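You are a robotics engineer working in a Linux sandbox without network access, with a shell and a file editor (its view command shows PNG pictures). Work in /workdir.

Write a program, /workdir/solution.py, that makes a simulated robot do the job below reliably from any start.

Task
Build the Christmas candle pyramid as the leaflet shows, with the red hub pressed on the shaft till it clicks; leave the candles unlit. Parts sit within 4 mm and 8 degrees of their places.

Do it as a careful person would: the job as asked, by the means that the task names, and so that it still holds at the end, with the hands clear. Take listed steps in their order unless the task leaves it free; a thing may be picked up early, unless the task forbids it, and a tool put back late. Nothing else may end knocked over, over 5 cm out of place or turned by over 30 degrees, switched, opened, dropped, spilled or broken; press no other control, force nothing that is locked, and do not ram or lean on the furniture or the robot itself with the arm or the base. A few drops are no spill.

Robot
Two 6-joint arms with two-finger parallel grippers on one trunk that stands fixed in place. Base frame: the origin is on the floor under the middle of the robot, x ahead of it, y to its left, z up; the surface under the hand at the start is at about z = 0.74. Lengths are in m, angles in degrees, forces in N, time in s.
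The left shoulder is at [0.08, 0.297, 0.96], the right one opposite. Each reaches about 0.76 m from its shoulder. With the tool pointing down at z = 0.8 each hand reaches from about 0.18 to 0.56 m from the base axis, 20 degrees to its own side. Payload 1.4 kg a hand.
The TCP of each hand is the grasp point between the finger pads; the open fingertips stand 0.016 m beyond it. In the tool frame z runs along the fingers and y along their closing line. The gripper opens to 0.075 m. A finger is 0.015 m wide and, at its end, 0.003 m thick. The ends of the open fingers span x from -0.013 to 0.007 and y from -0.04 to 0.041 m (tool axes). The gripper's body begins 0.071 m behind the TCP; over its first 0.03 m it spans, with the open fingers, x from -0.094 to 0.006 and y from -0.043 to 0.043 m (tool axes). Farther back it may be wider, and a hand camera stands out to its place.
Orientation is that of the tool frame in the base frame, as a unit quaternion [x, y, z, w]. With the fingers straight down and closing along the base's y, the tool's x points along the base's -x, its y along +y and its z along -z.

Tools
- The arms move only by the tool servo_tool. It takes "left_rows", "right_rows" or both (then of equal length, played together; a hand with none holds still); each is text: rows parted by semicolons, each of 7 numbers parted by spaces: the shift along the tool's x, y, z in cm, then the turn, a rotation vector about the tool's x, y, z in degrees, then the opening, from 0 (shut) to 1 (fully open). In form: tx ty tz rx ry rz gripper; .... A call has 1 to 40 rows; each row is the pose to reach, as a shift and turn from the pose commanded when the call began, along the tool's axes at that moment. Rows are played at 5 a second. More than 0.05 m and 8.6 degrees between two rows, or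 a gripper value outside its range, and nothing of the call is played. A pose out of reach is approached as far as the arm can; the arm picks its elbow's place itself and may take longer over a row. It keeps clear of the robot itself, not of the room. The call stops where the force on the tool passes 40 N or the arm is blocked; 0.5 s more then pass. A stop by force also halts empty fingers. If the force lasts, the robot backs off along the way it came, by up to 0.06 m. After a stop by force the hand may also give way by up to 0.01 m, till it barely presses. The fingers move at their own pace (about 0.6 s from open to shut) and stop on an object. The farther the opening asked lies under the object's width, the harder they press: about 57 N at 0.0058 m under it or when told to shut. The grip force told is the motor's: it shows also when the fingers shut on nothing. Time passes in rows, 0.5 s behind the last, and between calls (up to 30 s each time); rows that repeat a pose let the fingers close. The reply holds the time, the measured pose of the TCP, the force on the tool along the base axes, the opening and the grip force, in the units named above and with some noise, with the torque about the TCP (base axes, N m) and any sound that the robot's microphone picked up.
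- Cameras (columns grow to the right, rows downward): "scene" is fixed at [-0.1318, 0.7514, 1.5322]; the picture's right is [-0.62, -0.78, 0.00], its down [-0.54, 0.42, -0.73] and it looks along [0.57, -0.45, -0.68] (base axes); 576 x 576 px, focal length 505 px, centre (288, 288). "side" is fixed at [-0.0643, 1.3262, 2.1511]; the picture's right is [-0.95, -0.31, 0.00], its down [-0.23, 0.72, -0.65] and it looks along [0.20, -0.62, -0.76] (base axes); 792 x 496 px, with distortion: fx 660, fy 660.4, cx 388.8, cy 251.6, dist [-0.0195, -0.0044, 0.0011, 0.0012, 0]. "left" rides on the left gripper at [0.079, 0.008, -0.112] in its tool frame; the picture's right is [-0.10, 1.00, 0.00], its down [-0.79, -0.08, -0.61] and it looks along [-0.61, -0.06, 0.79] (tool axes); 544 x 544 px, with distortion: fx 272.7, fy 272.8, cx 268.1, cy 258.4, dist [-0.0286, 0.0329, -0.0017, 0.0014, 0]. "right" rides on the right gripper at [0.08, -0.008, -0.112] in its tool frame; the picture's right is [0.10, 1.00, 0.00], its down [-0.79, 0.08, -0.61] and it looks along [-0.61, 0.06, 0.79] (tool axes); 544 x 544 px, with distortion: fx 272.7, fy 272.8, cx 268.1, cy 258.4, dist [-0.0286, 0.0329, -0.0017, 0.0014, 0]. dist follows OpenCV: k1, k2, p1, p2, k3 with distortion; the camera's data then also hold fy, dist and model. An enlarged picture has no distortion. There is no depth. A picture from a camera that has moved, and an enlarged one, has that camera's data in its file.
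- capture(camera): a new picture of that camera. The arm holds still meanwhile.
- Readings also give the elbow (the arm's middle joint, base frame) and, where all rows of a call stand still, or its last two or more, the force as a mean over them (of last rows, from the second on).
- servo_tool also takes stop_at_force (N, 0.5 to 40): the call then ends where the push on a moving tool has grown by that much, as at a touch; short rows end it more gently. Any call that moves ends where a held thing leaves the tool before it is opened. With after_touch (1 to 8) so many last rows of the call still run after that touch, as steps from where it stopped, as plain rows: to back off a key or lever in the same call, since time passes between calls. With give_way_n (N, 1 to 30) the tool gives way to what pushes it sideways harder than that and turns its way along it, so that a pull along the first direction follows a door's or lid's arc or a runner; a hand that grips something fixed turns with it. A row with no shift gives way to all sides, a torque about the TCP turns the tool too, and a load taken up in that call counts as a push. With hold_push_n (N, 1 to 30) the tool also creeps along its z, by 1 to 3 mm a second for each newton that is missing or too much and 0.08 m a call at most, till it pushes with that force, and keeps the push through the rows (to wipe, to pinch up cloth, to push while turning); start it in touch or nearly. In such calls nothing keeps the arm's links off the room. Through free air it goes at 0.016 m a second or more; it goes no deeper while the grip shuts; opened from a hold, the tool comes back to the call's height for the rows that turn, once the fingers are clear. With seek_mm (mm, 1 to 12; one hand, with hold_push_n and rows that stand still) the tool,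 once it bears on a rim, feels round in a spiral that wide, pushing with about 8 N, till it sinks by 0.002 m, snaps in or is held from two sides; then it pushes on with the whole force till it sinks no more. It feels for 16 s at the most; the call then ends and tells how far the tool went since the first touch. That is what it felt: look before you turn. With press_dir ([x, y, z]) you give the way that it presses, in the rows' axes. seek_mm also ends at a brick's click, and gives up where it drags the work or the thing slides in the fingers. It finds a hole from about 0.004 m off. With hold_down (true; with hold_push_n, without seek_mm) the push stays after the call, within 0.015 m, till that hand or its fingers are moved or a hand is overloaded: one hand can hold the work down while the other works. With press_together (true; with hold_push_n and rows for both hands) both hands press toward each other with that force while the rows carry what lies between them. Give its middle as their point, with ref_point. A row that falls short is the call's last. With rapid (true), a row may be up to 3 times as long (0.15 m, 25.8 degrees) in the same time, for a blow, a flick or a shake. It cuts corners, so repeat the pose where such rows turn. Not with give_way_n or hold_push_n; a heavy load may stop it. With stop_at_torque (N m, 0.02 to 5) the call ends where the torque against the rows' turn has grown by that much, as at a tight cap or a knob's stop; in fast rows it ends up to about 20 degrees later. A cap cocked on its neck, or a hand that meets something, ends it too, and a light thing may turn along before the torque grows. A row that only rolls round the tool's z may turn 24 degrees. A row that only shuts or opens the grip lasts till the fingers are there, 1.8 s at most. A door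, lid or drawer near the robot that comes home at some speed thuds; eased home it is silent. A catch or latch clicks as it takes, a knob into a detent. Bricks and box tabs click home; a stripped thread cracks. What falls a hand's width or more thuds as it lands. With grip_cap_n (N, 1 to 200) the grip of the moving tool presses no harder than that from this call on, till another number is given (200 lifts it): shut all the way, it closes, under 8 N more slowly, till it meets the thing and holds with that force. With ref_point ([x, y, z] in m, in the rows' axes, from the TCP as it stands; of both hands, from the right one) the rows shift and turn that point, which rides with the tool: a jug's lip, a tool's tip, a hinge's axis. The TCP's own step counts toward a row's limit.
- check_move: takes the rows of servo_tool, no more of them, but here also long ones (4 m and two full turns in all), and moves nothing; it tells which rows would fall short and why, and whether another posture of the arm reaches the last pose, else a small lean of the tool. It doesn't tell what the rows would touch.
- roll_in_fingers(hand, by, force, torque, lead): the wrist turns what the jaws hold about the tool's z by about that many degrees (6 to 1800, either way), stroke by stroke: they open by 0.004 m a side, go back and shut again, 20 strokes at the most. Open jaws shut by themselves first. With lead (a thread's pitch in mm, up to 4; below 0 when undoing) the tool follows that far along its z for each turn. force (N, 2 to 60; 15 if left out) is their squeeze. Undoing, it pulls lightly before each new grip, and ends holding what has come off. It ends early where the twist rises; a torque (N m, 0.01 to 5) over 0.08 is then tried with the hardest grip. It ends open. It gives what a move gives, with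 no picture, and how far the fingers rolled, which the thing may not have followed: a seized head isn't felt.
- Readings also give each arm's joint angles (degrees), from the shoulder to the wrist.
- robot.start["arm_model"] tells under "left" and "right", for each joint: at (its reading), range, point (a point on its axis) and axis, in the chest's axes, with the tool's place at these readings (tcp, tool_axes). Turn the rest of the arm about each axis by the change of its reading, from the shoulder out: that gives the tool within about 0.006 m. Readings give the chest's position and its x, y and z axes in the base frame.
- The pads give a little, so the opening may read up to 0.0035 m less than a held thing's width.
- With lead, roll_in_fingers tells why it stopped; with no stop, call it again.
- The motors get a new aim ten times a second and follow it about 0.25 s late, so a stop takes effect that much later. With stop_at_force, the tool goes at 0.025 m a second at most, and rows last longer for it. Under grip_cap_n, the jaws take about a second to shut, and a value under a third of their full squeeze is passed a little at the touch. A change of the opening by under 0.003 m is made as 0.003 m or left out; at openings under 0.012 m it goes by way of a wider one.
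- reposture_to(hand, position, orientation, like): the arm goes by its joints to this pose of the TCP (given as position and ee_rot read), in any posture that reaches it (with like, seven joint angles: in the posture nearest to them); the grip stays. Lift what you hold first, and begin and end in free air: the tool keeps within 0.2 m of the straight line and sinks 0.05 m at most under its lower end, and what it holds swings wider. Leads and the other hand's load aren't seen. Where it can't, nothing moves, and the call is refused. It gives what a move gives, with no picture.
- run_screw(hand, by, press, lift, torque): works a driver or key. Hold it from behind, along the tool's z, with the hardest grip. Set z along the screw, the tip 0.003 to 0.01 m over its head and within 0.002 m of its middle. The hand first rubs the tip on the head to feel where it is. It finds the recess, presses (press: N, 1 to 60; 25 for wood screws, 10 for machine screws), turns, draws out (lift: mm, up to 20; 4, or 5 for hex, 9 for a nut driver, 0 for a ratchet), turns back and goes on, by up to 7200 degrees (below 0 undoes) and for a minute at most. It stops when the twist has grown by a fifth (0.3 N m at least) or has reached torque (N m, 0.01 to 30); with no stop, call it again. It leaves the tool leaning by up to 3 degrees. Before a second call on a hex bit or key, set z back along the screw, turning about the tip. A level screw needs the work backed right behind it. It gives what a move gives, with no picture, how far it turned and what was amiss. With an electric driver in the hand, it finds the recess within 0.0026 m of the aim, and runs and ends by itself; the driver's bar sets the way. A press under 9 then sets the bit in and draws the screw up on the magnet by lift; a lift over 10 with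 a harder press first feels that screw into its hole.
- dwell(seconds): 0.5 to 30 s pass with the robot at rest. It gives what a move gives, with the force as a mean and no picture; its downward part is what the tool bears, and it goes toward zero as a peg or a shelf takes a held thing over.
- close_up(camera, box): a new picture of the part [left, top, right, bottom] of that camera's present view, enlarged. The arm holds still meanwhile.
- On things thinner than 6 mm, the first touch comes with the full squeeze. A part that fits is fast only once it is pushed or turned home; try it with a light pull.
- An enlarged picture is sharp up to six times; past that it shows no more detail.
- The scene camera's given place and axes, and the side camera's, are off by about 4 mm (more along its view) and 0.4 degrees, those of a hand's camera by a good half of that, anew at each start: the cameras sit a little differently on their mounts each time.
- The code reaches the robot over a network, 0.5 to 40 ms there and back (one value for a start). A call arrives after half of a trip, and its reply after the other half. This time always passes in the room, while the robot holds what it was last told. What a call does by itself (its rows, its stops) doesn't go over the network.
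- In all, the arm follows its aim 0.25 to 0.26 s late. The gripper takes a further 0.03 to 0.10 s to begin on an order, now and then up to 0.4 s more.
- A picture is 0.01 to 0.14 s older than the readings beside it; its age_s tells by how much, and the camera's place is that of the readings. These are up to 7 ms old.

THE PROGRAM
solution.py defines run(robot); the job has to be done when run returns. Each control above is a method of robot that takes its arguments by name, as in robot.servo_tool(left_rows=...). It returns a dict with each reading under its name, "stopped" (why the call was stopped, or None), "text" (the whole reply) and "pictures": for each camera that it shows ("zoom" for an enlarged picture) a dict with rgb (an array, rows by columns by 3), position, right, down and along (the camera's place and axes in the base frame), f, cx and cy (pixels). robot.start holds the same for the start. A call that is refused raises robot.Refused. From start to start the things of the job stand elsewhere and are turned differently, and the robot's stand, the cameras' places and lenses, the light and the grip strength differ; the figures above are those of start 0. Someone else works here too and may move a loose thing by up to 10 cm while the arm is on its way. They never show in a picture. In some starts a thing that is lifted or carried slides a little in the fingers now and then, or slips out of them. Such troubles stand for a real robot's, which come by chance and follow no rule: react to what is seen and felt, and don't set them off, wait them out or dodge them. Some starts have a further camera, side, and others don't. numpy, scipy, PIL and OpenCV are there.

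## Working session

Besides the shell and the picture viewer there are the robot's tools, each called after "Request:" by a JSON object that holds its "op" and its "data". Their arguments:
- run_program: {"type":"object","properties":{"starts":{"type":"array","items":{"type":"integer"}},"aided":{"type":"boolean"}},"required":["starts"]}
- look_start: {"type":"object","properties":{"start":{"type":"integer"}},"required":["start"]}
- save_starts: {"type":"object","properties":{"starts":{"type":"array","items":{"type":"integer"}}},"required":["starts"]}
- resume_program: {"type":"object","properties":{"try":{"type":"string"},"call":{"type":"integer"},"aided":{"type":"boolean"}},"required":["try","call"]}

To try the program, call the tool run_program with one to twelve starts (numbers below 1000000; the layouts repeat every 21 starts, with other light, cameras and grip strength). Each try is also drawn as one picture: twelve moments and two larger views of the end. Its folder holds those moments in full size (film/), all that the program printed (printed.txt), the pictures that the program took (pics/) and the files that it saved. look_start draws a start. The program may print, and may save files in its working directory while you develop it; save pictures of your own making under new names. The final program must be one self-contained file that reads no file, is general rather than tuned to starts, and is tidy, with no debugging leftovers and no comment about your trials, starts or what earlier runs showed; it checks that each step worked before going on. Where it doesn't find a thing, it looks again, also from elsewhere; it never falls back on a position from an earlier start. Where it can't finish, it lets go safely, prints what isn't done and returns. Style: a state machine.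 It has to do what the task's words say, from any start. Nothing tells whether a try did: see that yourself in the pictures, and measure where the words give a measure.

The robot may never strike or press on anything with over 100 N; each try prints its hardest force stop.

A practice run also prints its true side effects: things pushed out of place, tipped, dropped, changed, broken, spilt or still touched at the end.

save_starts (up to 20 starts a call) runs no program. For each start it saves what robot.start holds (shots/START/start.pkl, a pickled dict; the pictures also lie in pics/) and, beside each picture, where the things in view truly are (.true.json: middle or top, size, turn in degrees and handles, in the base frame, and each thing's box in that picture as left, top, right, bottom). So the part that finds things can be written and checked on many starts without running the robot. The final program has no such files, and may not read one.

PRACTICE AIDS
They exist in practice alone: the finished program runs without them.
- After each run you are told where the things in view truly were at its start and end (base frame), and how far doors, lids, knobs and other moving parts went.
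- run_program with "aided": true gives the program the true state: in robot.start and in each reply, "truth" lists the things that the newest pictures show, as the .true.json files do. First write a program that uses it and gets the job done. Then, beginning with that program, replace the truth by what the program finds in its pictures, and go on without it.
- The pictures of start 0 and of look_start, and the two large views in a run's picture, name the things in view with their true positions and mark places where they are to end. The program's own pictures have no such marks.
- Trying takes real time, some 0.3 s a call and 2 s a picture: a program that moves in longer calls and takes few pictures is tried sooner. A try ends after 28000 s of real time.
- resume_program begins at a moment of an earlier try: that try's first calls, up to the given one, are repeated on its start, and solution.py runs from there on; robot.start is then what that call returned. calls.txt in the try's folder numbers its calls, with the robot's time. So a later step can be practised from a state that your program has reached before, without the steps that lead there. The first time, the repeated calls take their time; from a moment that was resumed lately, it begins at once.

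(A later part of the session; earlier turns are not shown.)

View /workdir/tmp/h18left.png

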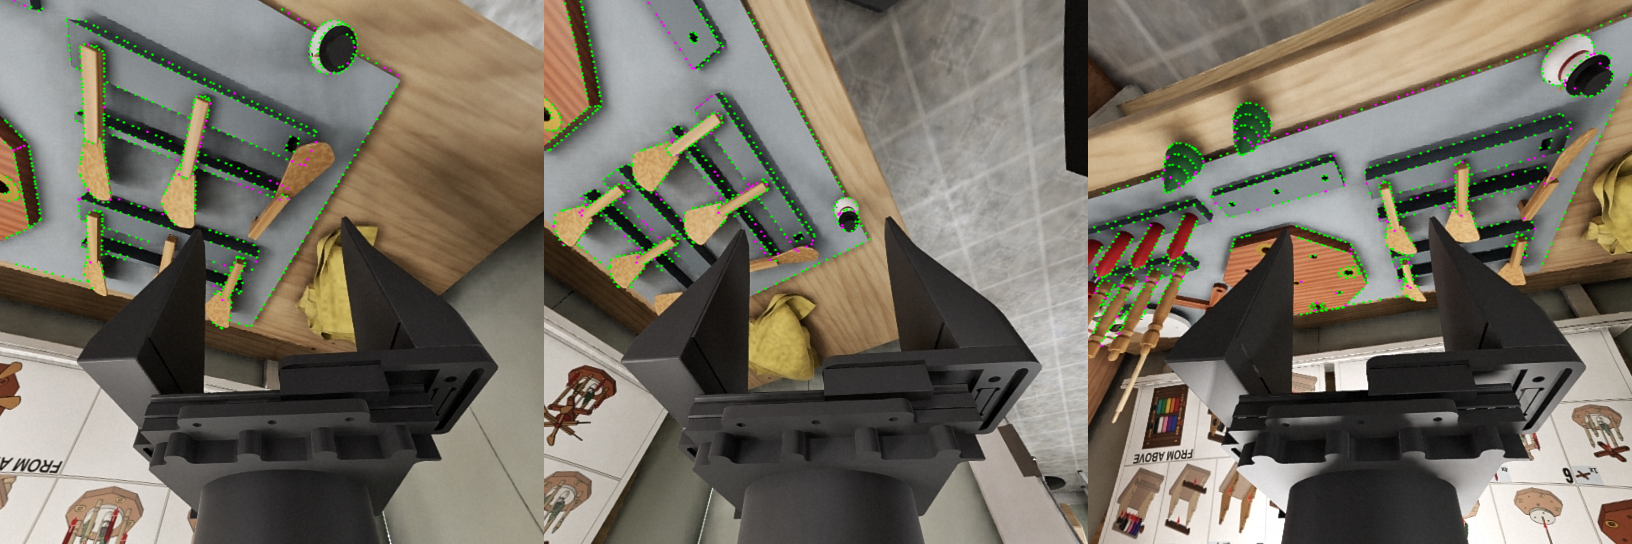

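```bash
cd /workdir; ls; ls src dev runs tmp | head -120; wc -l src/* dev/*.py
```

```text
dev
pics
runs
shots
solution.py
src
start0
tmp
dev:
base.py
dims.py
expA.py
expB.py
jq.py
logs.py
mont.py
ortho.py
proj.py
rec.py
simple.py
t1.py
t2.py
t3.py
truths.py

runs:
003_start5
004_start9
005_start9
006_start15
006_start37
007_start19
008_start18
008_start9
009_start13
009_start17
009_start37
009_start6

src:
a_geo.py
b_shape.py
c_parts.py
d_see.py

tmp:
a.png
b.png
c.png
h18left.png
h18right.png
h9left.png
h9right.png
sc0.png
sc1.png
sc2.png
t2.pkl
t3.pkl
  182 src/a_geo.py
  186 src/b_shape.py
  107 src/c_parts.py
  215 src/d_see.py
   24 dev/base.py
   63 dev/dims.py
   27 dev/expA.py
   19 dev/expB.py
    9 dev/jq.py
   19 dev/logs.py
   13 dev/mont.py
   46 dev/ortho.py
    8 dev/proj.py
   18 dev/rec.py
   18 dev/simple.py
   28 dev/t1.py
   33 dev/t2.py
   39 dev/t3.py
   11 dev/truths.py
 1065 total
```

```bash
cd /workdir; cat src/a_geo.py src/b_shape.py
```

```text
import math
import time

import cv2
import numpy as np
from scipy.spatial.transform import Rotation

cv2.setNumThreads(1)

# ---------------------------------------------------------------------------------------------
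# Geometry. Poses are 4x4 matrices, lengths are in metres, angles in radians.
# ---------------------------------------------------------------------------------------------

MM = 0.001
DEG = math.pi / 180
EX, EY, EZ = np.eye(3)


def vec(*values):
    return np.array(values, float)


def norm(v):
    return np.linalg.norm(v, axis=-1)


def unit(v):
    return v / np.maximum(norm(v), 1e-12)[..., None]


def wrap(angle, period=2 * math.pi):
    return (angle + period / 2) % period - period / 2


def rot(rotvec):
    return cv2.Rodrigues(np.asarray(rotvec, float))[0]


def rotvec(matrix):
    return Rotation.from_matrix(matrix).as_rotvec()


def rot_about(axis, angle):
    """Rotation matrices about the x, y or z axis (0, 1, 2), for any array of angles."""
    angle = np.asarray(angle, float)
    i, j = (axis + 1) % 3, (axis + 2) % 3
    out = np.zeros(angle.shape + (3, 3))
    out[..., axis, axis] = 1
    out[..., i, i] = out[..., j, j] = np.cos(angle)
    out[..., j, i] = np.sin(angle)
    out[..., i, j] = -np.sin(angle)
    return out


def rx(angle):
    return rot_about(0, angle)


def ry(angle):
    return rot_about(1, angle)


def rz(angle):
    return rot_about(2, angle)


def rot_between(a, b):
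    """The shortest rotation that takes the unit vector a to the unit vector b."""
    axis = np.cross(a, b)
    if norm(axis) < 1e-9 and a @ b < 0:
        axis = np.cross(a, EX if abs(a[0]) < 0.9 else EY) * 1e-9
    return rot(unit(axis) * math.atan2(norm(axis), a @ b))


def pose(position=(0, 0, 0), rotation=None):
    position = np.asarray(position, float)
    rotation = np.eye(3) if rotation is None else rotation
    out = np.zeros(np.broadcast_shapes(position.shape[:-1], rotation.shape[:-2]) + (4, 4))
    out[..., :3, :3] = rotation
    out[..., :3, 3] = position
    out[..., 3, 3] = 1
    return out


def inv(T):
    back = np.swapaxes(T[..., :3, :3], -1, -2)
    return pose(-(back @ T[..., :3, 3:])[..., 0], back)


def apply(T, points):
    """Points (n, 3) or one point, carried by one pose or by an array of poses."""
    points = np.asarray(points, float)
    if points.ndim == 1:
        return T[..., :3, :3] @ points + T[..., :3, 3]
    return points @ np.swapaxes(T[..., :3, :3], -1, -2) + T[..., None, :3, 3]


def shifted(T, shift):
    out = np.array(T)
    out[..., :3, 3] += shift
    return out


def turned(T, rotation, centre):
    return pose(centre - rotation @ centre, rotation) @ T


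def nudged(T, step):
    """The pose shifted by step[:3] and turned about its own origin by step[3:], in the outer axes."""
    return pose(T[:3, 3] + step[:3], rot(step[3:]) @ T[:3, :3])


def gap(A, B):
    """The step that takes pose A to pose B."""
    return np.concatenate([B[:3, 3] - A[:3, 3], rotvec(B[:3, :3] @ A[:3, :3].T)])


def yaw_of(T):
    return math.atan2(T[1, 0] - T[0, 1], T[0, 0] + T[1, 1])


def polar(radius, angle, z=0.0):
    return vec(radius * math.cos(angle), radius * math.sin(angle), z)


# ---------------------------------------------------------------------------------------------
# Arm kinematics. The six angles are swing, shoulder, elbow, wrist pitch, wrist yaw and roll,
# all zero with the upper arm upright, the forearm ahead and the fingers pointing down.
# ---------------------------------------------------------------------------------------------

SHOULDER_AHEAD = 0.02
UPPER_ARM = 0.264
FOREARM = vec(0.245, 0, 0.06)
WRIST_DROP = 0.074
WRIST_TO_TCP = vec(0.044, 0, 0.1663)
FINGERS_DOWN = np.diag([-1.0, 1.0, -1.0])
JOINT_LOW = vec(-148, -88, -88, -178, -88, -118) * DEG
JOINT_HIGH = vec(148, 118, 85, -2, 88, 118) * DEG


def arm_frames(root, q):
    """The joints' places (..., 6, 3), their axes (..., 6, 3) and the tool's pose."""
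    q = np.asarray(q, float)
    swing = rz(q[..., 0])
    upper = swing @ ry(q[..., 1])
    fore = upper @ ry(q[..., 2])
    pitch = fore @ ry(q[..., 3])
    yaw = pitch @ rx(q[..., 4])
    tool = yaw @ rz(q[..., 5]) @ FINGERS_DOWN
    shoulder = root + swing[..., 0] * SHOULDER_AHEAD
    elbow = shoulder + upper[..., 2] * UPPER_ARM
    knuckle = elbow + fore @ FOREARM
    wrist = knuckle - pitch[..., 2] * WRIST_DROP
    points = np.stack([root + 0 * wrist, shoulder, elbow, knuckle, wrist, wrist], -2)
    axes = np.stack([swing[..., 2]] + [swing[..., 1]] * 3 + [pitch[..., 0], yaw[..., 2]], -2)
    return points, axes, pose(wrist + tool @ WRIST_TO_TCP, tool)


def arm_angles(root, T):
    """Joint angles for tool poses, and the room left to the nearest limit (below 0: out of reach)."""
    wrist = T[..., :3, 3] - T[..., :3, :3] @ WRIST_TO_TCP - root
    swing = np.arctan2(wrist[..., 1], wrist[..., 0])
    M = rz(-swing) @ T[..., :3, :3] @ FINGERS_DOWN
    pitch = np.arctan2(M[..., 0, 2], M[..., 2, 2])
    yaw = -np.arcsin(np.clip(M[..., 1, 2], -1, 1))
    roll = np.arctan2(M[..., 1, 0], M[..., 1, 1])
    ahead = norm(wrist[..., :2]) - SHOULDER_AHEAD + WRIST_DROP * np.sin(pitch)
    up = wrist[..., 2] + WRIST_DROP * np.cos(pitch)
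    fore = norm(FOREARM)
    cosine = (ahead ** 2 + up ** 2 - UPPER_ARM ** 2 - fore ** 2) / (2 * UPPER_ARM * fore)
    bend = np.arccos(np.clip(cosine, -1, 1))
    shoulder = np.arctan2(ahead, up) - np.arctan2(fore * np.sin(bend), UPPER_ARM + fore * np.cos(bend))
    elbow = bend - math.atan2(FOREARM[0], FOREARM[2])
    q = np.stack([swing, shoulder, elbow, wrap(pitch - shoulder - elbow + math.pi / 2) - math.pi / 2,
                  yaw, roll], -1)
    room = np.minimum(q - JOINT_LOW, JOINT_HIGH - q).min(-1)
    return q, np.minimum(room, (0.97 - cosine) * 2)


def tool_axes(heading, lean, spin=0.0):
    """Fingers down with the camera behind, leaned toward the heading and spun about their own axis."""
    return rz(heading) @ ry(-np.asarray(lean)) @ rz(spin) @ FINGERS_DOWN


# ---------------------------------------------------------------------------------------------
# Shapes: edges for matching against pictures, convex cells for hiding and clearance.
# ---------------------------------------------------------------------------------------------

TRAY, HOLE, TEAK, PINE, RED, GREEN, WHITE, BLACK, BRASS = range(9)
CELL_FACES = 14
GOLDEN = 0.6180339887


def ring(radius, count, start=0.0, centre=(0, 0)):
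    angles = start + np.arange(count) * 2 * math.pi / count
    return np.stack([np.cos(angles), np.sin(angles)], 1) * radius + centre


def rectangle(x0, x1, y0, y1, bevel=0.0):
    if not bevel:
        return vec((x0, y0), (x1, y0), (x1, y1), (x0, y1))
    return vec((x0 + bevel, y0), (x1 - bevel, y0), (x1, y0 + bevel), (x1, y1 - bevel),
               (x1 - bevel, y1), (x0 + bevel, y1), (x0, y1 - bevel), (x0, y0 + bevel))


def with_z(outline, z):
    return np.column_stack([outline, np.full(len(outline), float(z))])


def midpoints(length, spacing):
    count = max(1, round(length / spacing))
    return (np.arange(count) + 0.5) / count


class Shape:
    """Built in millimetres, kept in metres."""

    def __init__(self, spacing=1.0):
        self.spacing = spacing
        self.edges, self.limbs, self.planes, self.spheres, self.skin = [], [], [], [], []

    def edge(self, points, tangents, normal_a, normal_b, stuff_a, stuff_b=None):
        """Points where face a, to the tangent's left, meets face b. Without stuff_b: an outline only."""
        columns = [points * MM, tangents, normal_a, normal_b, [stuff_a], [-1 if stuff_b is None else stuff_b]]
        self.edges.append(np.hstack([np.broadcast_to(c, (len(points), np.shape(c)[-1])) for c in columns]))

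    def line(self, start, end, *faces):
        self.edge(start + midpoints(norm(end - start), self.spacing)[:, None] * (end - start),
                  unit(end - start), *faces)

    def cell(self, lower, upper):
        """A convex solid between two outlines that run anticlockwise; returns its faces' normals."""
        points = np.vstack([lower, upper])
        onward = np.roll(lower + upper, -1, 0) - lower - upper
        top = unit(np.cross(onward[0], onward[1]))
        normals = np.vstack([unit(np.cross(onward, upper - lower)), -top, top])
        planes = np.column_stack([normals, (points @ normals.T).max(0) * MM])
        self.planes.append(planes[np.arange(CELL_FACES) % len(planes)])
        centre = (points.min(0) + points.max(0)) / 2
        self.spheres.append(np.append(centre, norm(points - centre).max()) * MM)
        return normals

    def loft(self, lower, upper, stuff=None, sharp=True, foot=True, rounded=False, grain=4.0):
        """A convex solid with its edges; a rounded one shows only its outline along its sides."""
        normals = self.cell(lower, upper)
        crease = stuff if sharp else None
        count = len(lower)
        for i in range(count):
            j = (i + 1) % count
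            height = max(norm(upper[i] - lower[i]), norm(upper[j] - lower[j]))
            for t in np.linspace(0, 1, 2 + int(height / grain)):
                a, b = lower[i] + t * (upper[i] - lower[i]), lower[j] + t * (upper[j] - lower[j])
                steps = np.arange(0, 1, 1 / (1 + int(norm(b - a) / grain)))
                self.skin.append((a + steps[:, None] * (b - a)) * MM)
            if stuff is None:
                continue
            self.line(upper[i], upper[j], normals[-1], normals[i], stuff, crease)
            if foot:
                self.line(lower[i], lower[j], normals[i], normals[-2], stuff, crease)
            self.line(lower[j], upper[j], normals[i], normals[j], stuff, None if rounded else crease)
        return self

    def prism(self, outline, z0, z1, stuff=None, frame=np.eye(4), **style):
        return self.loft(apply(frame, with_z(outline, z0)), apply(frame, with_z(outline, z1)), stuff, **style)

    def box(self, x0, x1, y0, y1, z0, z1, stuff=None, **style):
        return self.prism(rectangle(x0, x1, y0, y1), z0, z1, stuff, **style)

    def mark(self, outline, z, inside, outside):
        """A hole's rim or an inlay on a face that looks up."""
        points = with_z(outline, z)
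        for start, end in zip(points, np.roll(points, -1, 0)):
            self.line(start, end, EZ, EZ, inside, outside)
        return self

    def disc(self, centre, radius, z, inside, outside):
        count = max(16, round(2 * math.pi * radius / self.spacing))
        self.edge(with_z(ring(radius, count, 0, centre), z), with_z(ring(1, count, math.pi / 2), 0),
                  EZ, EZ, inside, outside)
        return self

    def lathe(self, profile, stuff, creases=()):
        """A turned solid about z. The profile holds (radius, z) from the foot up; creases index it."""
        profile = np.array(profile, float)
        profile = np.vstack([(0, profile[0, 1]), profile, (0, profile[-1, 1])])
        steps = np.diff(profile, axis=0)
        normals = unit(np.column_stack([steps[:, 1], -steps[:, 0]]))
        for k, (start, step, normal) in enumerate(zip(profile, steps, normals)):
            if step[1] > 0:
                along = start + midpoints(norm(step), self.spacing)[:, None] * step
                self.limbs.append(np.column_stack([along * MM, np.tile([*normal, stuff], (len(along), 1))]))
                end = start + step
                self.cell(with_z(ring(start[0], 12), start[1]), with_z(ring(end[0], 12), end[1]))
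            for radius, z in start + np.linspace(0, 1, 1 + int(norm(step) / 4), endpoint=False)[:, None] * step:
                self.skin.append(with_z(ring(radius, 3 + int(radius * 1.5), z), z) * MM)
            bulge = k and steps[k - 1, 0] * step[1] - steps[k - 1, 1] * step[0] > 0
            if bulge or k - 1 in creases:
                count = max(12, round(2 * math.pi * start[0] / self.spacing))
                above, below = (with_z(ring(n[0], count), n[1]) for n in (normal, normals[k - 1]))
                self.edge(with_z(ring(start[0], count), start[1]), with_z(ring(1, count, math.pi / 2), 0),
                          above, below, stuff, stuff if k - 1 in creases else None)
        return self

    def done(self):
        self.edges = np.vstack(self.edges or [np.zeros((0, 14))])
        self.limbs = np.vstack(self.limbs or [np.zeros((0, 5))])
        self.planes, self.spheres = np.array(self.planes), np.array(self.spheres)
        self.skin = np.vstack(self.skin)
        self.centre = (self.skin.min(0) + self.skin.max(0)) / 2
        self.radius = norm(self.skin - self.centre).max()
        return self

    def outline(self, eye):
        """What shows from eye: points, tangents, the stuff to the left and right (-1: open), and a lottery."""
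        point, tangent, a, b = (self.edges[:, k:k + 3] for k in (0, 3, 6, 9))
        stuff_a, stuff_b = self.edges[:, 12], self.edges[:, 13]
        sight = unit(eye - point)
        face_a, face_b = (a * sight).sum(1), (b * sight).sum(1)
        only_a, only_b = (face_a > 0) & (face_b <= 0), (face_b > 0) & (face_a <= 0)
        both = (face_a > 0) & (face_b > 0) & (stuff_b >= 0)
        keep = np.flatnonzero(only_a | only_b | both)
        flip = only_b[keep] | (both & (face_a < 0.06) & (face_b > face_a))[keep]
        own = np.where(flip & (stuff_b[keep] >= 0), stuff_b[keep], stuff_a[keep])
        other = np.where((both & (np.minimum(face_a, face_b) > 0.06))[keep], stuff_b[keep], -1)
        found = [(point[keep], tangent[keep] * np.where(flip, -1, 1)[:, None], own, other, keep)]
        radius, z, out, up, stuff = self.limbs.T
        cosine = (out * radius + up * (z - eye[2])) / (out * max(math.hypot(*eye[:2]), 1e-9))
        keep = np.flatnonzero(np.abs(cosine) < 1)
        for side in (1, -1):
            angle = math.atan2(eye[1], eye[0]) + side * np.arccos(cosine[keep])
            way = np.column_stack([np.cos(angle), np.sin(angle)])
            found.append((np.column_stack([way * radius[keep, None], z[keep]]),
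                          side * np.column_stack([-way * up[keep, None], out[keep]]),
                          stuff[keep], np.full(len(keep), -1), keep))
        point, tangent, own, other, index = (np.concatenate(column) for column in zip(*found))
        return point, tangent, own.astype(int), other.astype(int), index * GOLDEN % 1

    def hides(self, eye, points, margin):
        """Which points lie behind the solid, grown by margin, as seen from eye."""
        rays = points - eye
        length = norm(rays)
        rays = rays / length[:, None]
        centres = self.spheres[:, :3] - eye
        along = rays @ centres.T
        reach = self.spheres[:, 3] + max(margin, 0) * 1.7
        i, k = np.nonzero(((centres ** 2).sum(1) - along ** 2 < reach ** 2) & (along - reach < length[:, None]))
        planes = self.planes[k]
        rate = np.einsum('pfd,pd->pf', planes[..., :3], rays[i])
        cross = (planes[..., 3] + margin - planes[..., :3] @ eye) / np.where(np.abs(rate) < 1e-9, 1e-9, rate)
        enter = np.where(rate <= -1e-9, cross, 0).max(1, initial=0)
        leave = np.where(rate > -1e-9, cross, np.inf).min(1, initial=np.inf)
        hidden = np.zeros(len(points), bool)
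        hidden[i[(enter < leave) & (enter < length[i] - 4 * max(margin, 0))]] = True
        return hidden

    def distance(self, points, limit):
        """How far points lie outside the solid (below 0: inside), up to limit."""
        result = np.full(len(points), limit, float)
        near = np.flatnonzero(((points - self.centre) ** 2).sum(1) < (self.radius + limit) ** 2)
        if len(near):
            close, centres = points[near], self.spheres[:, :3]
            squares = (close ** 2).sum(1)[:, None] - 2 * close @ centres.T + (centres ** 2).sum(1)
            inside = squares < (self.spheres[:, 3] + limit) ** 2
            for k in np.flatnonzero(inside.any(0)):
                i = near[inside[:, k]]
                depth = (self.planes[k, :, :3] @ points[i].T - self.planes[k, :, 3:]).max(0)
                result[i] = np.minimum(result[i], depth)
        return result
```

```bash
cd /workdir; cat src/c_parts.py src/d_see.py
```

```text
# ---------------------------------------------------------------------------------------------
# The kit. The world frame is the tray's: origin on its top, x away from the robot, y to the left.
# ---------------------------------------------------------------------------------------------

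D = dict(tx0=-212, tx1=129.6, ty0=-380, ty1=380, tz=9,
         prx=-88, prw=14, pry0=-290, pry1=-124, prz=12,
         crx=-162, crw=14, cry0=-215, cry1=-39, crz=12,
         frx=-162, frw=16, fry0=-16, fry1=128, frz=10, fh=3.5,
         ax0=-153, ax1=-127.4, ay0=153, ay1=337, az=20, sx=-140.1, sl=6.1, sw=3.9, rx=-93.1, rw=2.8, rz=19.8, step=136,
         bh=18, ba=102.7, bp=73.5, bpr=4.6, bc=85, bcr=7.4, bcb=15, b0=4.2, b0b=8,
         ch=9, cw=10.7, cl=85.2, cr=5, cb=5.5, cc=17, cc2=13.7, cz=11.5, cH=24, c0=4.9,
         dr=55.9, dz0=12.4, dz1=21.7, dh=35, dhr=3.4, sr=3.9, sz=163.8, tr=2.5,
         hr=28.7, hh=19, hs0=13.2, hs1=24.8, hsw=3.7, kr=7.2, kz=37,
         pl=62, pw=5, pz0=13, pz1=24.3, pt=10.8, ptw=3.4, pa=36, pb=18.5, pbz=18)


def tray_shape():
    d = D
    s = Shape(2.5).box(d['tx0'], d['tx1'], d['ty0'], d['ty1'], -d['tz'], 0, TRAY, foot=False, grain=50)
    s.box(d['prx'] - d['prw'], d['prx'] + d['prw'], d['pry0'], d['pry1'], 0, d['prz'], TRAY)
    s.box(d['crx'] - d['crw'], d['crx'] + d['crw'], d['cry0'], d['cry1'], 0, d['crz'], TRAY)
    s.box(d['frx'] - d['frw'], d['frx'] + d['frw'], d['fry0'], d['fry1'], 0, d['frz'], TRAY)
    for y in (0, 56, 112):
        s.disc((d['frx'], y), d['fh'], d['frz'], HOLE, TRAY)
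    for x in (0, d['step']):
        s.box(x + d['ax0'], x + d['ax1'], d['ay0'], d['ay1'], 0, d['az'], TRAY)
        s.box(x + d['rx'] - d['rw'], x + d['rx'] + d['rw'], d['ay0'], d['ay1'], 0, d['rz'], TRAY)
        for y in (170, 245, 320):
            s.mark(rectangle(x + d['sx'] - d['sl'], x + d['sx'] + d['sl'], y - d['sw'], y + d['sw']), d['az'], HOLE, TRAY)
    return s.done()


def base_shape():
    d = D
    s = Shape(1.5).prism(ring(d['ba'] / math.cos(math.pi / 8), 8, math.pi / 8), 0, d['bh'], TEAK)
    for centre in ring(d['bp'], 4, math.pi / 4):
        s.disc(centre, d['bpr'], d['bh'], HOLE, TEAK)
    for centre in ring(d['bc'], 4):
        s.disc(centre, d['bcr'], d['bh'], HOLE, BRASS).disc(centre, d['bcb'], d['bh'], BRASS, TEAK)
    return s.disc((0, 0), d['b0'], d['bh'], HOLE, BRASS).disc((0, 0), d['b0b'], d['bh'], BRASS, TEAK).done()


def cross_shape():
    d = D
    s = Shape()
    for k in range(2):
        s.prism(rectangle(-d['cl'], d['cl'], -d['cw'], d['cw'], d['cb']), 0, d['ch'], TEAK,
                pose(rotation=rz((k + 0.5) * math.pi / 2)))
    for centre in ring(d['bp'], 4, math.pi / 4):
        s.disc(centre, d['cr'], d['ch'], HOLE, TEAK)
    s.lathe([(d['cc'], 0), (d['cc'], d['ch']), (d['cc2'], d['cz']), (d['cc2'], d['cH'] - 1.5), (d['cc2'] - 1.5, d['cH'])], TEAK)
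    return s.disc((0, 0), d['c0'], d['cH'], HOLE, TEAK).done()


def turntable_shape():
    d = D
    s = Shape().lathe([(d['dr'], d['dz0']), (d['dr'], d['dz1'])], WHITE, creases=(1,))
    s.lathe([(2.5, 0), (3.7, 2), (3.7, d['dz0'])], PINE)
    s.lathe([(d['sr'], d['dz1']), (d['sr'], d['sz']), (d['tr'], d['sz']), (d['tr'], 178), (1.5, 180)], PINE)
    for centre in ring(d['dh'], 3, math.pi):
        s.disc(centre, d['dhr'], d['dz1'], HOLE, WHITE)
    return s.done()


def hub_shape():
    d = D
    s = Shape().lathe([(d['hr'], 0), (d['hr'], d['hh'])], RED, creases=(1,))
    s.lathe([(d['kr'], d['hh']), (d['kr'], d['kz'] - 3), (d['kr'] - 3, d['kz'])], RED)
    for k in range(6):
        s.mark(rectangle(d['hs0'], d['hs1'], -d['hsw'], d['hsw']) @ rz(k * math.pi / 3)[:2, :2].T, d['hh'], HOLE, RED)
    return s.done()


def pillar_shape():
    return Shape().lathe([(2.8, 0), (4, 1.5), (4, 10), (8, 10), (8, 22), (5, 27), (7.6, 32), (5.3, 38), (7.4, 52), (7.5, 80),
                          (5.5, 97), (7.6, 102), (5, 106), (8, 110), (8, 124), (4, 124), (4, 134.5), (2.4, 137)], PINE).done()


def candle_shape():
    return Shape().lathe([(5.8, 0), (6.9, 1.5), (6.9, 65), (1.3, 73)], RED).done()


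def tree_shape():
    s = Shape().lathe([(2, 0), (3, 1.2), (3, 8), (8.5, 8), (8.5, 11), (3.5, 11), (3.5, 16)], PINE)
    return s.lathe([(15, 16), (15, 24), (10.5, 28), (12, 29), (12, 36), (7.5, 40), (9, 41), (9, 48), (5.5, 54), (6.5, 55), (0.8, 67)], GREEN).done()


def snowman_shape():
    s = Shape().lathe([(2, 0), (3, 1.2), (3, 8)], PINE)
    s.lathe([(7, 8), (12, 13), (14, 20), (12.5, 27), (8, 32), (9.5, 38), (8, 45)], WHITE)
    return s.lathe([(11.5, 45), (11.5, 47), (7.3, 47), (7.3, 59)], BLACK).done()


def paddle_shape():
    """Origin at the middle of the tenon's end; x along the stem, z up."""
    d = D
    s = Shape()
    along = pose((0, 0, 0), vec((0, 0, 1), (1, 0, 0), (0, 1, 0)))
    x0 = -d['pt'] / 2
    s.prism(rectangle(-d['pw'], d['pw'], d['pz0'], d['pz1'], 0.9), x0, x0 + d['pl'], PINE, along, sharp=False)
    s.box(x0, -x0, -d['ptw'], d['ptw'], 0, d['pz0'], PINE, sharp=False)
    half = [(58, 8.7), (102, 20.3), (107, 19.3), (112, 13), (115.2, 6), (116, 2)]
    outline = vec(*[(x, -y) for x, y in half], *half[::-1]) * (1, d['pb'] / 20 / math.cos(d['pa'] * DEG))
    s.prism(outline, -1, 1, PINE, pose((x0, 0, d['pbz']), rx(d['pa'] * DEG)), sharp=False)
    return s.done()


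# ---------------------------------------------------------------------------------------------
# Seeing: frames with uncertain poses are fitted so that their shapes' edges lie on the pictures'.
# ---------------------------------------------------------------------------------------------

def spread(shift, turn):
    """A pose's covariance from its deviations in millimetres and degrees, for all axes or each."""
    return np.diag(np.concatenate([np.ones(3) * shift * MM, np.ones(3) * turn * DEG]) ** 2 + 1e-12)


class Frame:
    """A pose within a parent frame, perhaps with a shape."""

    def __init__(self, local, parent=None, shape=None):
        self.local, self.parent, self.shape = np.array(local), parent, shape

    @property
    def T(self):
        return self.local if self.parent is None else self.parent.T @ self.local

    def chain(self):
        return [self] + (self.parent.chain() if self.parent else [])

    def attach(self, parent):
        self.local = self.T if parent is None else inv(parent.T) @ self.T
        self.parent = parent


def camera_pose(picture):
    u, _, v = np.linalg.svd(np.column_stack([picture['right'], picture['down'], picture['along']]))
    return pose(picture['position'], u @ v)


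def log_colour(rgb):
    """Brightness and two colour ratios, all as logarithms."""
    logs = np.log(np.maximum(rgb, 0) + 8)
    return np.stack([logs.mean(-1), logs[..., 0] - logs[..., 1], logs[..., 1] - logs[..., 2]], -1)


class View:
    """A picture and the frame of its camera. Pixels here are those of a lens without distortion."""

    def __init__(self, picture, camera, gain=(1, 1, 1)):
        self.camera, self.gain = camera, np.float32(gain)
        self.rgb = np.asarray(picture['rgb'], np.uint8)
        self.size = vec(*self.rgb.shape[1::-1])
        self.focal = vec(picture['f'], picture.get('fy', picture['f']))
        self.middle = vec(picture['cx'], picture['cy'])
        self.dist = picture.get('dist')
        self.levels = [self.rgb]

    def pixels(self, points):
        seen = apply(inv(self.camera.T), points)
        depth = np.maximum(seen[..., 2], 1e-3)
        return seen[..., :2] / depth[..., None] * self.focal + self.middle, depth

    def rays(self, pixels):
        flat = (pixels - self.middle) / self.focal
        return unit(np.concatenate([flat, np.ones(flat.shape[:-1] + (1,))], -1) @ self.camera.T[:3, :3].T)

    def on_level(self, pixels, z):
        rays, eye = self.rays(pixels), self.camera.T[:3, 3]
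        return eye + rays * ((z - eye[2]) / np.minimum(rays[..., 2:], -1e-3))

    def inside(self, pixels, border=0):
        return ((pixels > border) & (pixels < self.size - border)).all(-1)

    def distorted(self, pixels):
        if self.dist is None:
            return pixels
        k1, k2, p1, p2, k3 = self.dist
        x, y = np.moveaxis(np.clip((pixels - self.middle) / self.focal, -2, 2), -1, 0)
        r2 = x * x + y * y
        scale = 1 + r2 * (k1 + r2 * (k2 + r2 * k3))
        return np.stack([x * scale + 2 * p1 * x * y + p2 * (r2 + 2 * x * x),
                         y * scale + 2 * p2 * x * y + p1 * (r2 + 2 * y * y)], -1) * self.focal + self.middle

    def sample(self, pixels, level=0):
        """Colours at a two-dimensional array of pixels, blurred by halving the picture level times."""
        while len(self.levels) <= level:
            self.levels.append(cv2.pyrDown(self.levels[-1]))
        where = ((self.distorted(pixels) - 0.5) / 2 ** level).astype(np.float32)
        return cv2.remap(self.levels[level], where, None, cv2.INTER_LINEAR, borderMode=cv2.BORDER_REPLICATE) * self.gain


class Outline:
    """The points of some frames' edges that show in a view."""

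    def __init__(self, view, frames, solids, spacing=5.0, most=150):
        self.view = view
        eye = view.camera.T[:3, 3]
        found = []
        for k, frame in enumerate(frames):
            T = frame.T
            local, tangent, own, other, lottery = frame.shape.outline(apply(inv(T), eye))
            point = apply(T, local)
            pixel, depth = view.pixels(point)
            step = view.pixels(point + tangent @ T[:3, :3].T * frame.shape.spacing * MM)[0] - pixel
            chance = np.where(view.inside(pixel, 5) & (depth > 0.03), norm(step) / spacing, 0)
            limit = most * (3 if frame.shape.radius > 0.1 else 1.5)
            keep = lottery < chance * min(1, limit / max(chance.sum(), 1))
            found.append((local[keep], point[keep], unit(step[keep]), own[keep], other[keep], np.full(keep.sum(), k)))
        local, point, tangent, own, other, owner = (np.concatenate(column) for column in zip(*found))
        shown = np.ones(len(point), bool)
        for solid in solids:
            back = inv(solid.T)
            mine = owner == (frames.index(solid) if solid in frames else -1)
            for group, margin in ((mine, -0.25 * MM), (~mine, getattr(solid, 'blur', 0.6 * MM))):
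                i = np.flatnonzero(group & shown)
                if len(i):
                    shown[i] = ~solid.shape.hides(apply(back, eye), apply(back, point[i]), margin)
        self.frames = frames
        self.local, self.tangent, self.own, self.other, self.owner = (
            column[shown] for column in (local, tangent, own, other, owner))
        self.normal = self.tangent[:, ::-1] * (-1, 1)
        self.pixel, self.depth = view.pixels(point[shown])

    def __len__(self):
        return len(self.owner)

    def points(self):
        poses = np.array([frame.T for frame in self.frames])[self.owner]
        return np.einsum('pij,pj->pi', poses[:, :3, :3], self.local) + poses[:, :3, 3]

    def linearise(self, free):
        """How far each point has moved along its normal, and how that changes with the free frames."""
        view, points = self.view, self.points()
        pixel, depth = view.pixels(points)
        scaled = self.normal * view.focal
        slope = np.column_stack([scaled, -(self.normal * (pixel - view.middle)).sum(1)]) / depth[:, None]
        slope = slope @ view.camera.T[:3, :3].T
        jacobian = np.zeros((len(points), 6 * len(free)))
        chains, watcher = [frame.chain() for frame in self.frames], view.camera.chain()
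        for k, frame in enumerate(free):
            sign = (np.array([frame in chain for chain in chains], int) - (frame in watcher))[self.owner]
            i = np.flatnonzero(sign)
            if len(i):
                axes = frame.parent.T[:3, :3] if frame.parent else np.eye(3)
                push = slope[i] * sign[i, None]
                jacobian[i, 6 * k:6 * k + 3] = push @ axes
                jacobian[i, 6 * k + 3:6 * k + 6] = np.cross(points[i] - frame.T[:3, 3], push) @ axes
        return ((pixel - self.pixel) * self.normal).sum(1), jacobian

    def measure(self, reach):
        """Finds the three likeliest edges within reach pixels across each point."""
        level = int(np.clip(math.ceil(math.log2(max(reach, 1) / 14)), 0, 3))
        self.stride = stride = 2 ** level
        half = math.ceil(reach / stride) + 3
        line = self.pixel[:, None] + np.arange(-half, half + 1)[:, None] * stride * self.normal[:, None]
        before, middle, after = (self.view.sample(line + k * stride * self.tangent[:, None], level)
                                 for k in (-1.5, 0, 1.5))
        colour = (before + middle + after) / 3
        slope = norm(colour[:, 2:] - colour[:, :-2])
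        sideways = norm(after - before)[:, 2:-2] * (2 / 3)
        left, peak, right = slope[:, :-2], slope[:, 1:-1], slope[:, 2:]
        logs = log_colour(colour)
        inner, outer = logs[:, :-4], logs[:, 4:]
        contrast = norm((outer - inner) * (1, 2, 2))
        score = contrast ** 2 / (contrast ** 2 + 0.15 ** 2) * peak ** 2 / (peak ** 2 + 4 * sideways ** 2 + 25)
        score *= plausible(inner, outer, self.own[:, None], self.other[:, None])
        score *= (peak > left) & (peak >= right) & self.view.inside(line[:, 2:-2], 2 * stride)
        offset = np.arange(2 - half, half - 1) + (right - left) / np.maximum(2 * (2 * peak - left - right), 1e-6)
        best = np.argsort(-score, 1)[:, :3]
        self.score = np.take_along_axis(score, best, 1)
        self.offset = np.where(self.score > 0, np.take_along_axis(offset, best, 1), 0) * stride


def plausible(inner, outer, own, other):
    darker = np.clip((outer[..., 0] - inner[..., 0]) / 0.2, 0.1, 1)
    return np.where(own == HOLE, darker, 1)


class Fit:
    """Moves the free frames (a dict of each to its covariance) to match the views, pass by pass."""

    def __init__(self, views, frames, solids, free, reaches=(4, 1.5), most=150):
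        self.free, self.views = list(free), views
        priors = [frame.local.copy() for frame in self.free]
        information = np.zeros((6 * len(free),) * 2)
        for k, frame in enumerate(self.free):
            information[6 * k:6 * k + 6, 6 * k:6 * k + 6] = np.linalg.inv(free[frame])
        self.covariance = np.linalg.inv(information)
        for reach in reaches:
            self.outlines = [o for o in (Outline(view, frames, solids, most=most) for view in views) if len(o)]
            for o in self.outlines:
                o.reach = max(3.0, reach * MM * o.view.focal[0] / np.median(o.depth))
                o.measure(o.reach)
            for share in (0.5, 0.35, 0.25, 0.18, 0.12):
                stiffness = information.copy()
                pull = information @ np.concatenate([gap(f.local, p) for f, p in zip(self.free, priors)])
                for o in self.outlines:
                    moved, jacobian = o.linearise(self.free)
                    width = max(0.8 * o.stride, o.reach * share)
                    miss = o.offset - moved[:, None]
                    belief = o.score * np.exp(-0.5 * (miss / width) ** 2)
                    belief /= belief.sum(1, keepdims=True) + 0.08
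                    o.support = (o.score * np.exp(-0.5 * (miss / (1.2 * o.stride)) ** 2)).max(1)
                    stiffness += (jacobian.T * belief.sum(1)) @ jacobian / (1.5 * width) ** 2
                    pull += jacobian.T @ (belief * miss).sum(1) / (1.5 * width) ** 2
                    o.miss, o.belief = miss, belief
                self.covariance = np.linalg.inv(stiffness)
                for frame, step in zip(self.free, (self.covariance @ pull).reshape(-1, 6)):
                    frame.local = nudged(frame.local, step)

    def support(self, frame=None, view=None):
        """The share of the frame's visible edge points that found an edge, and their number."""
        marks = [o.support if frame is None else o.support[o.owner == o.frames.index(frame)]
                 for o in self.outlines if view in (None, o.view)]
        marks = np.concatenate(marks + [np.zeros(0)])
        return (marks > 0.25).sum() / max(len(marks), 1), len(marks)

    def spread(self, frame):
        k = 6 * self.free.index(frame)
        return self.covariance[k:k + 6, k:k + 6]
```

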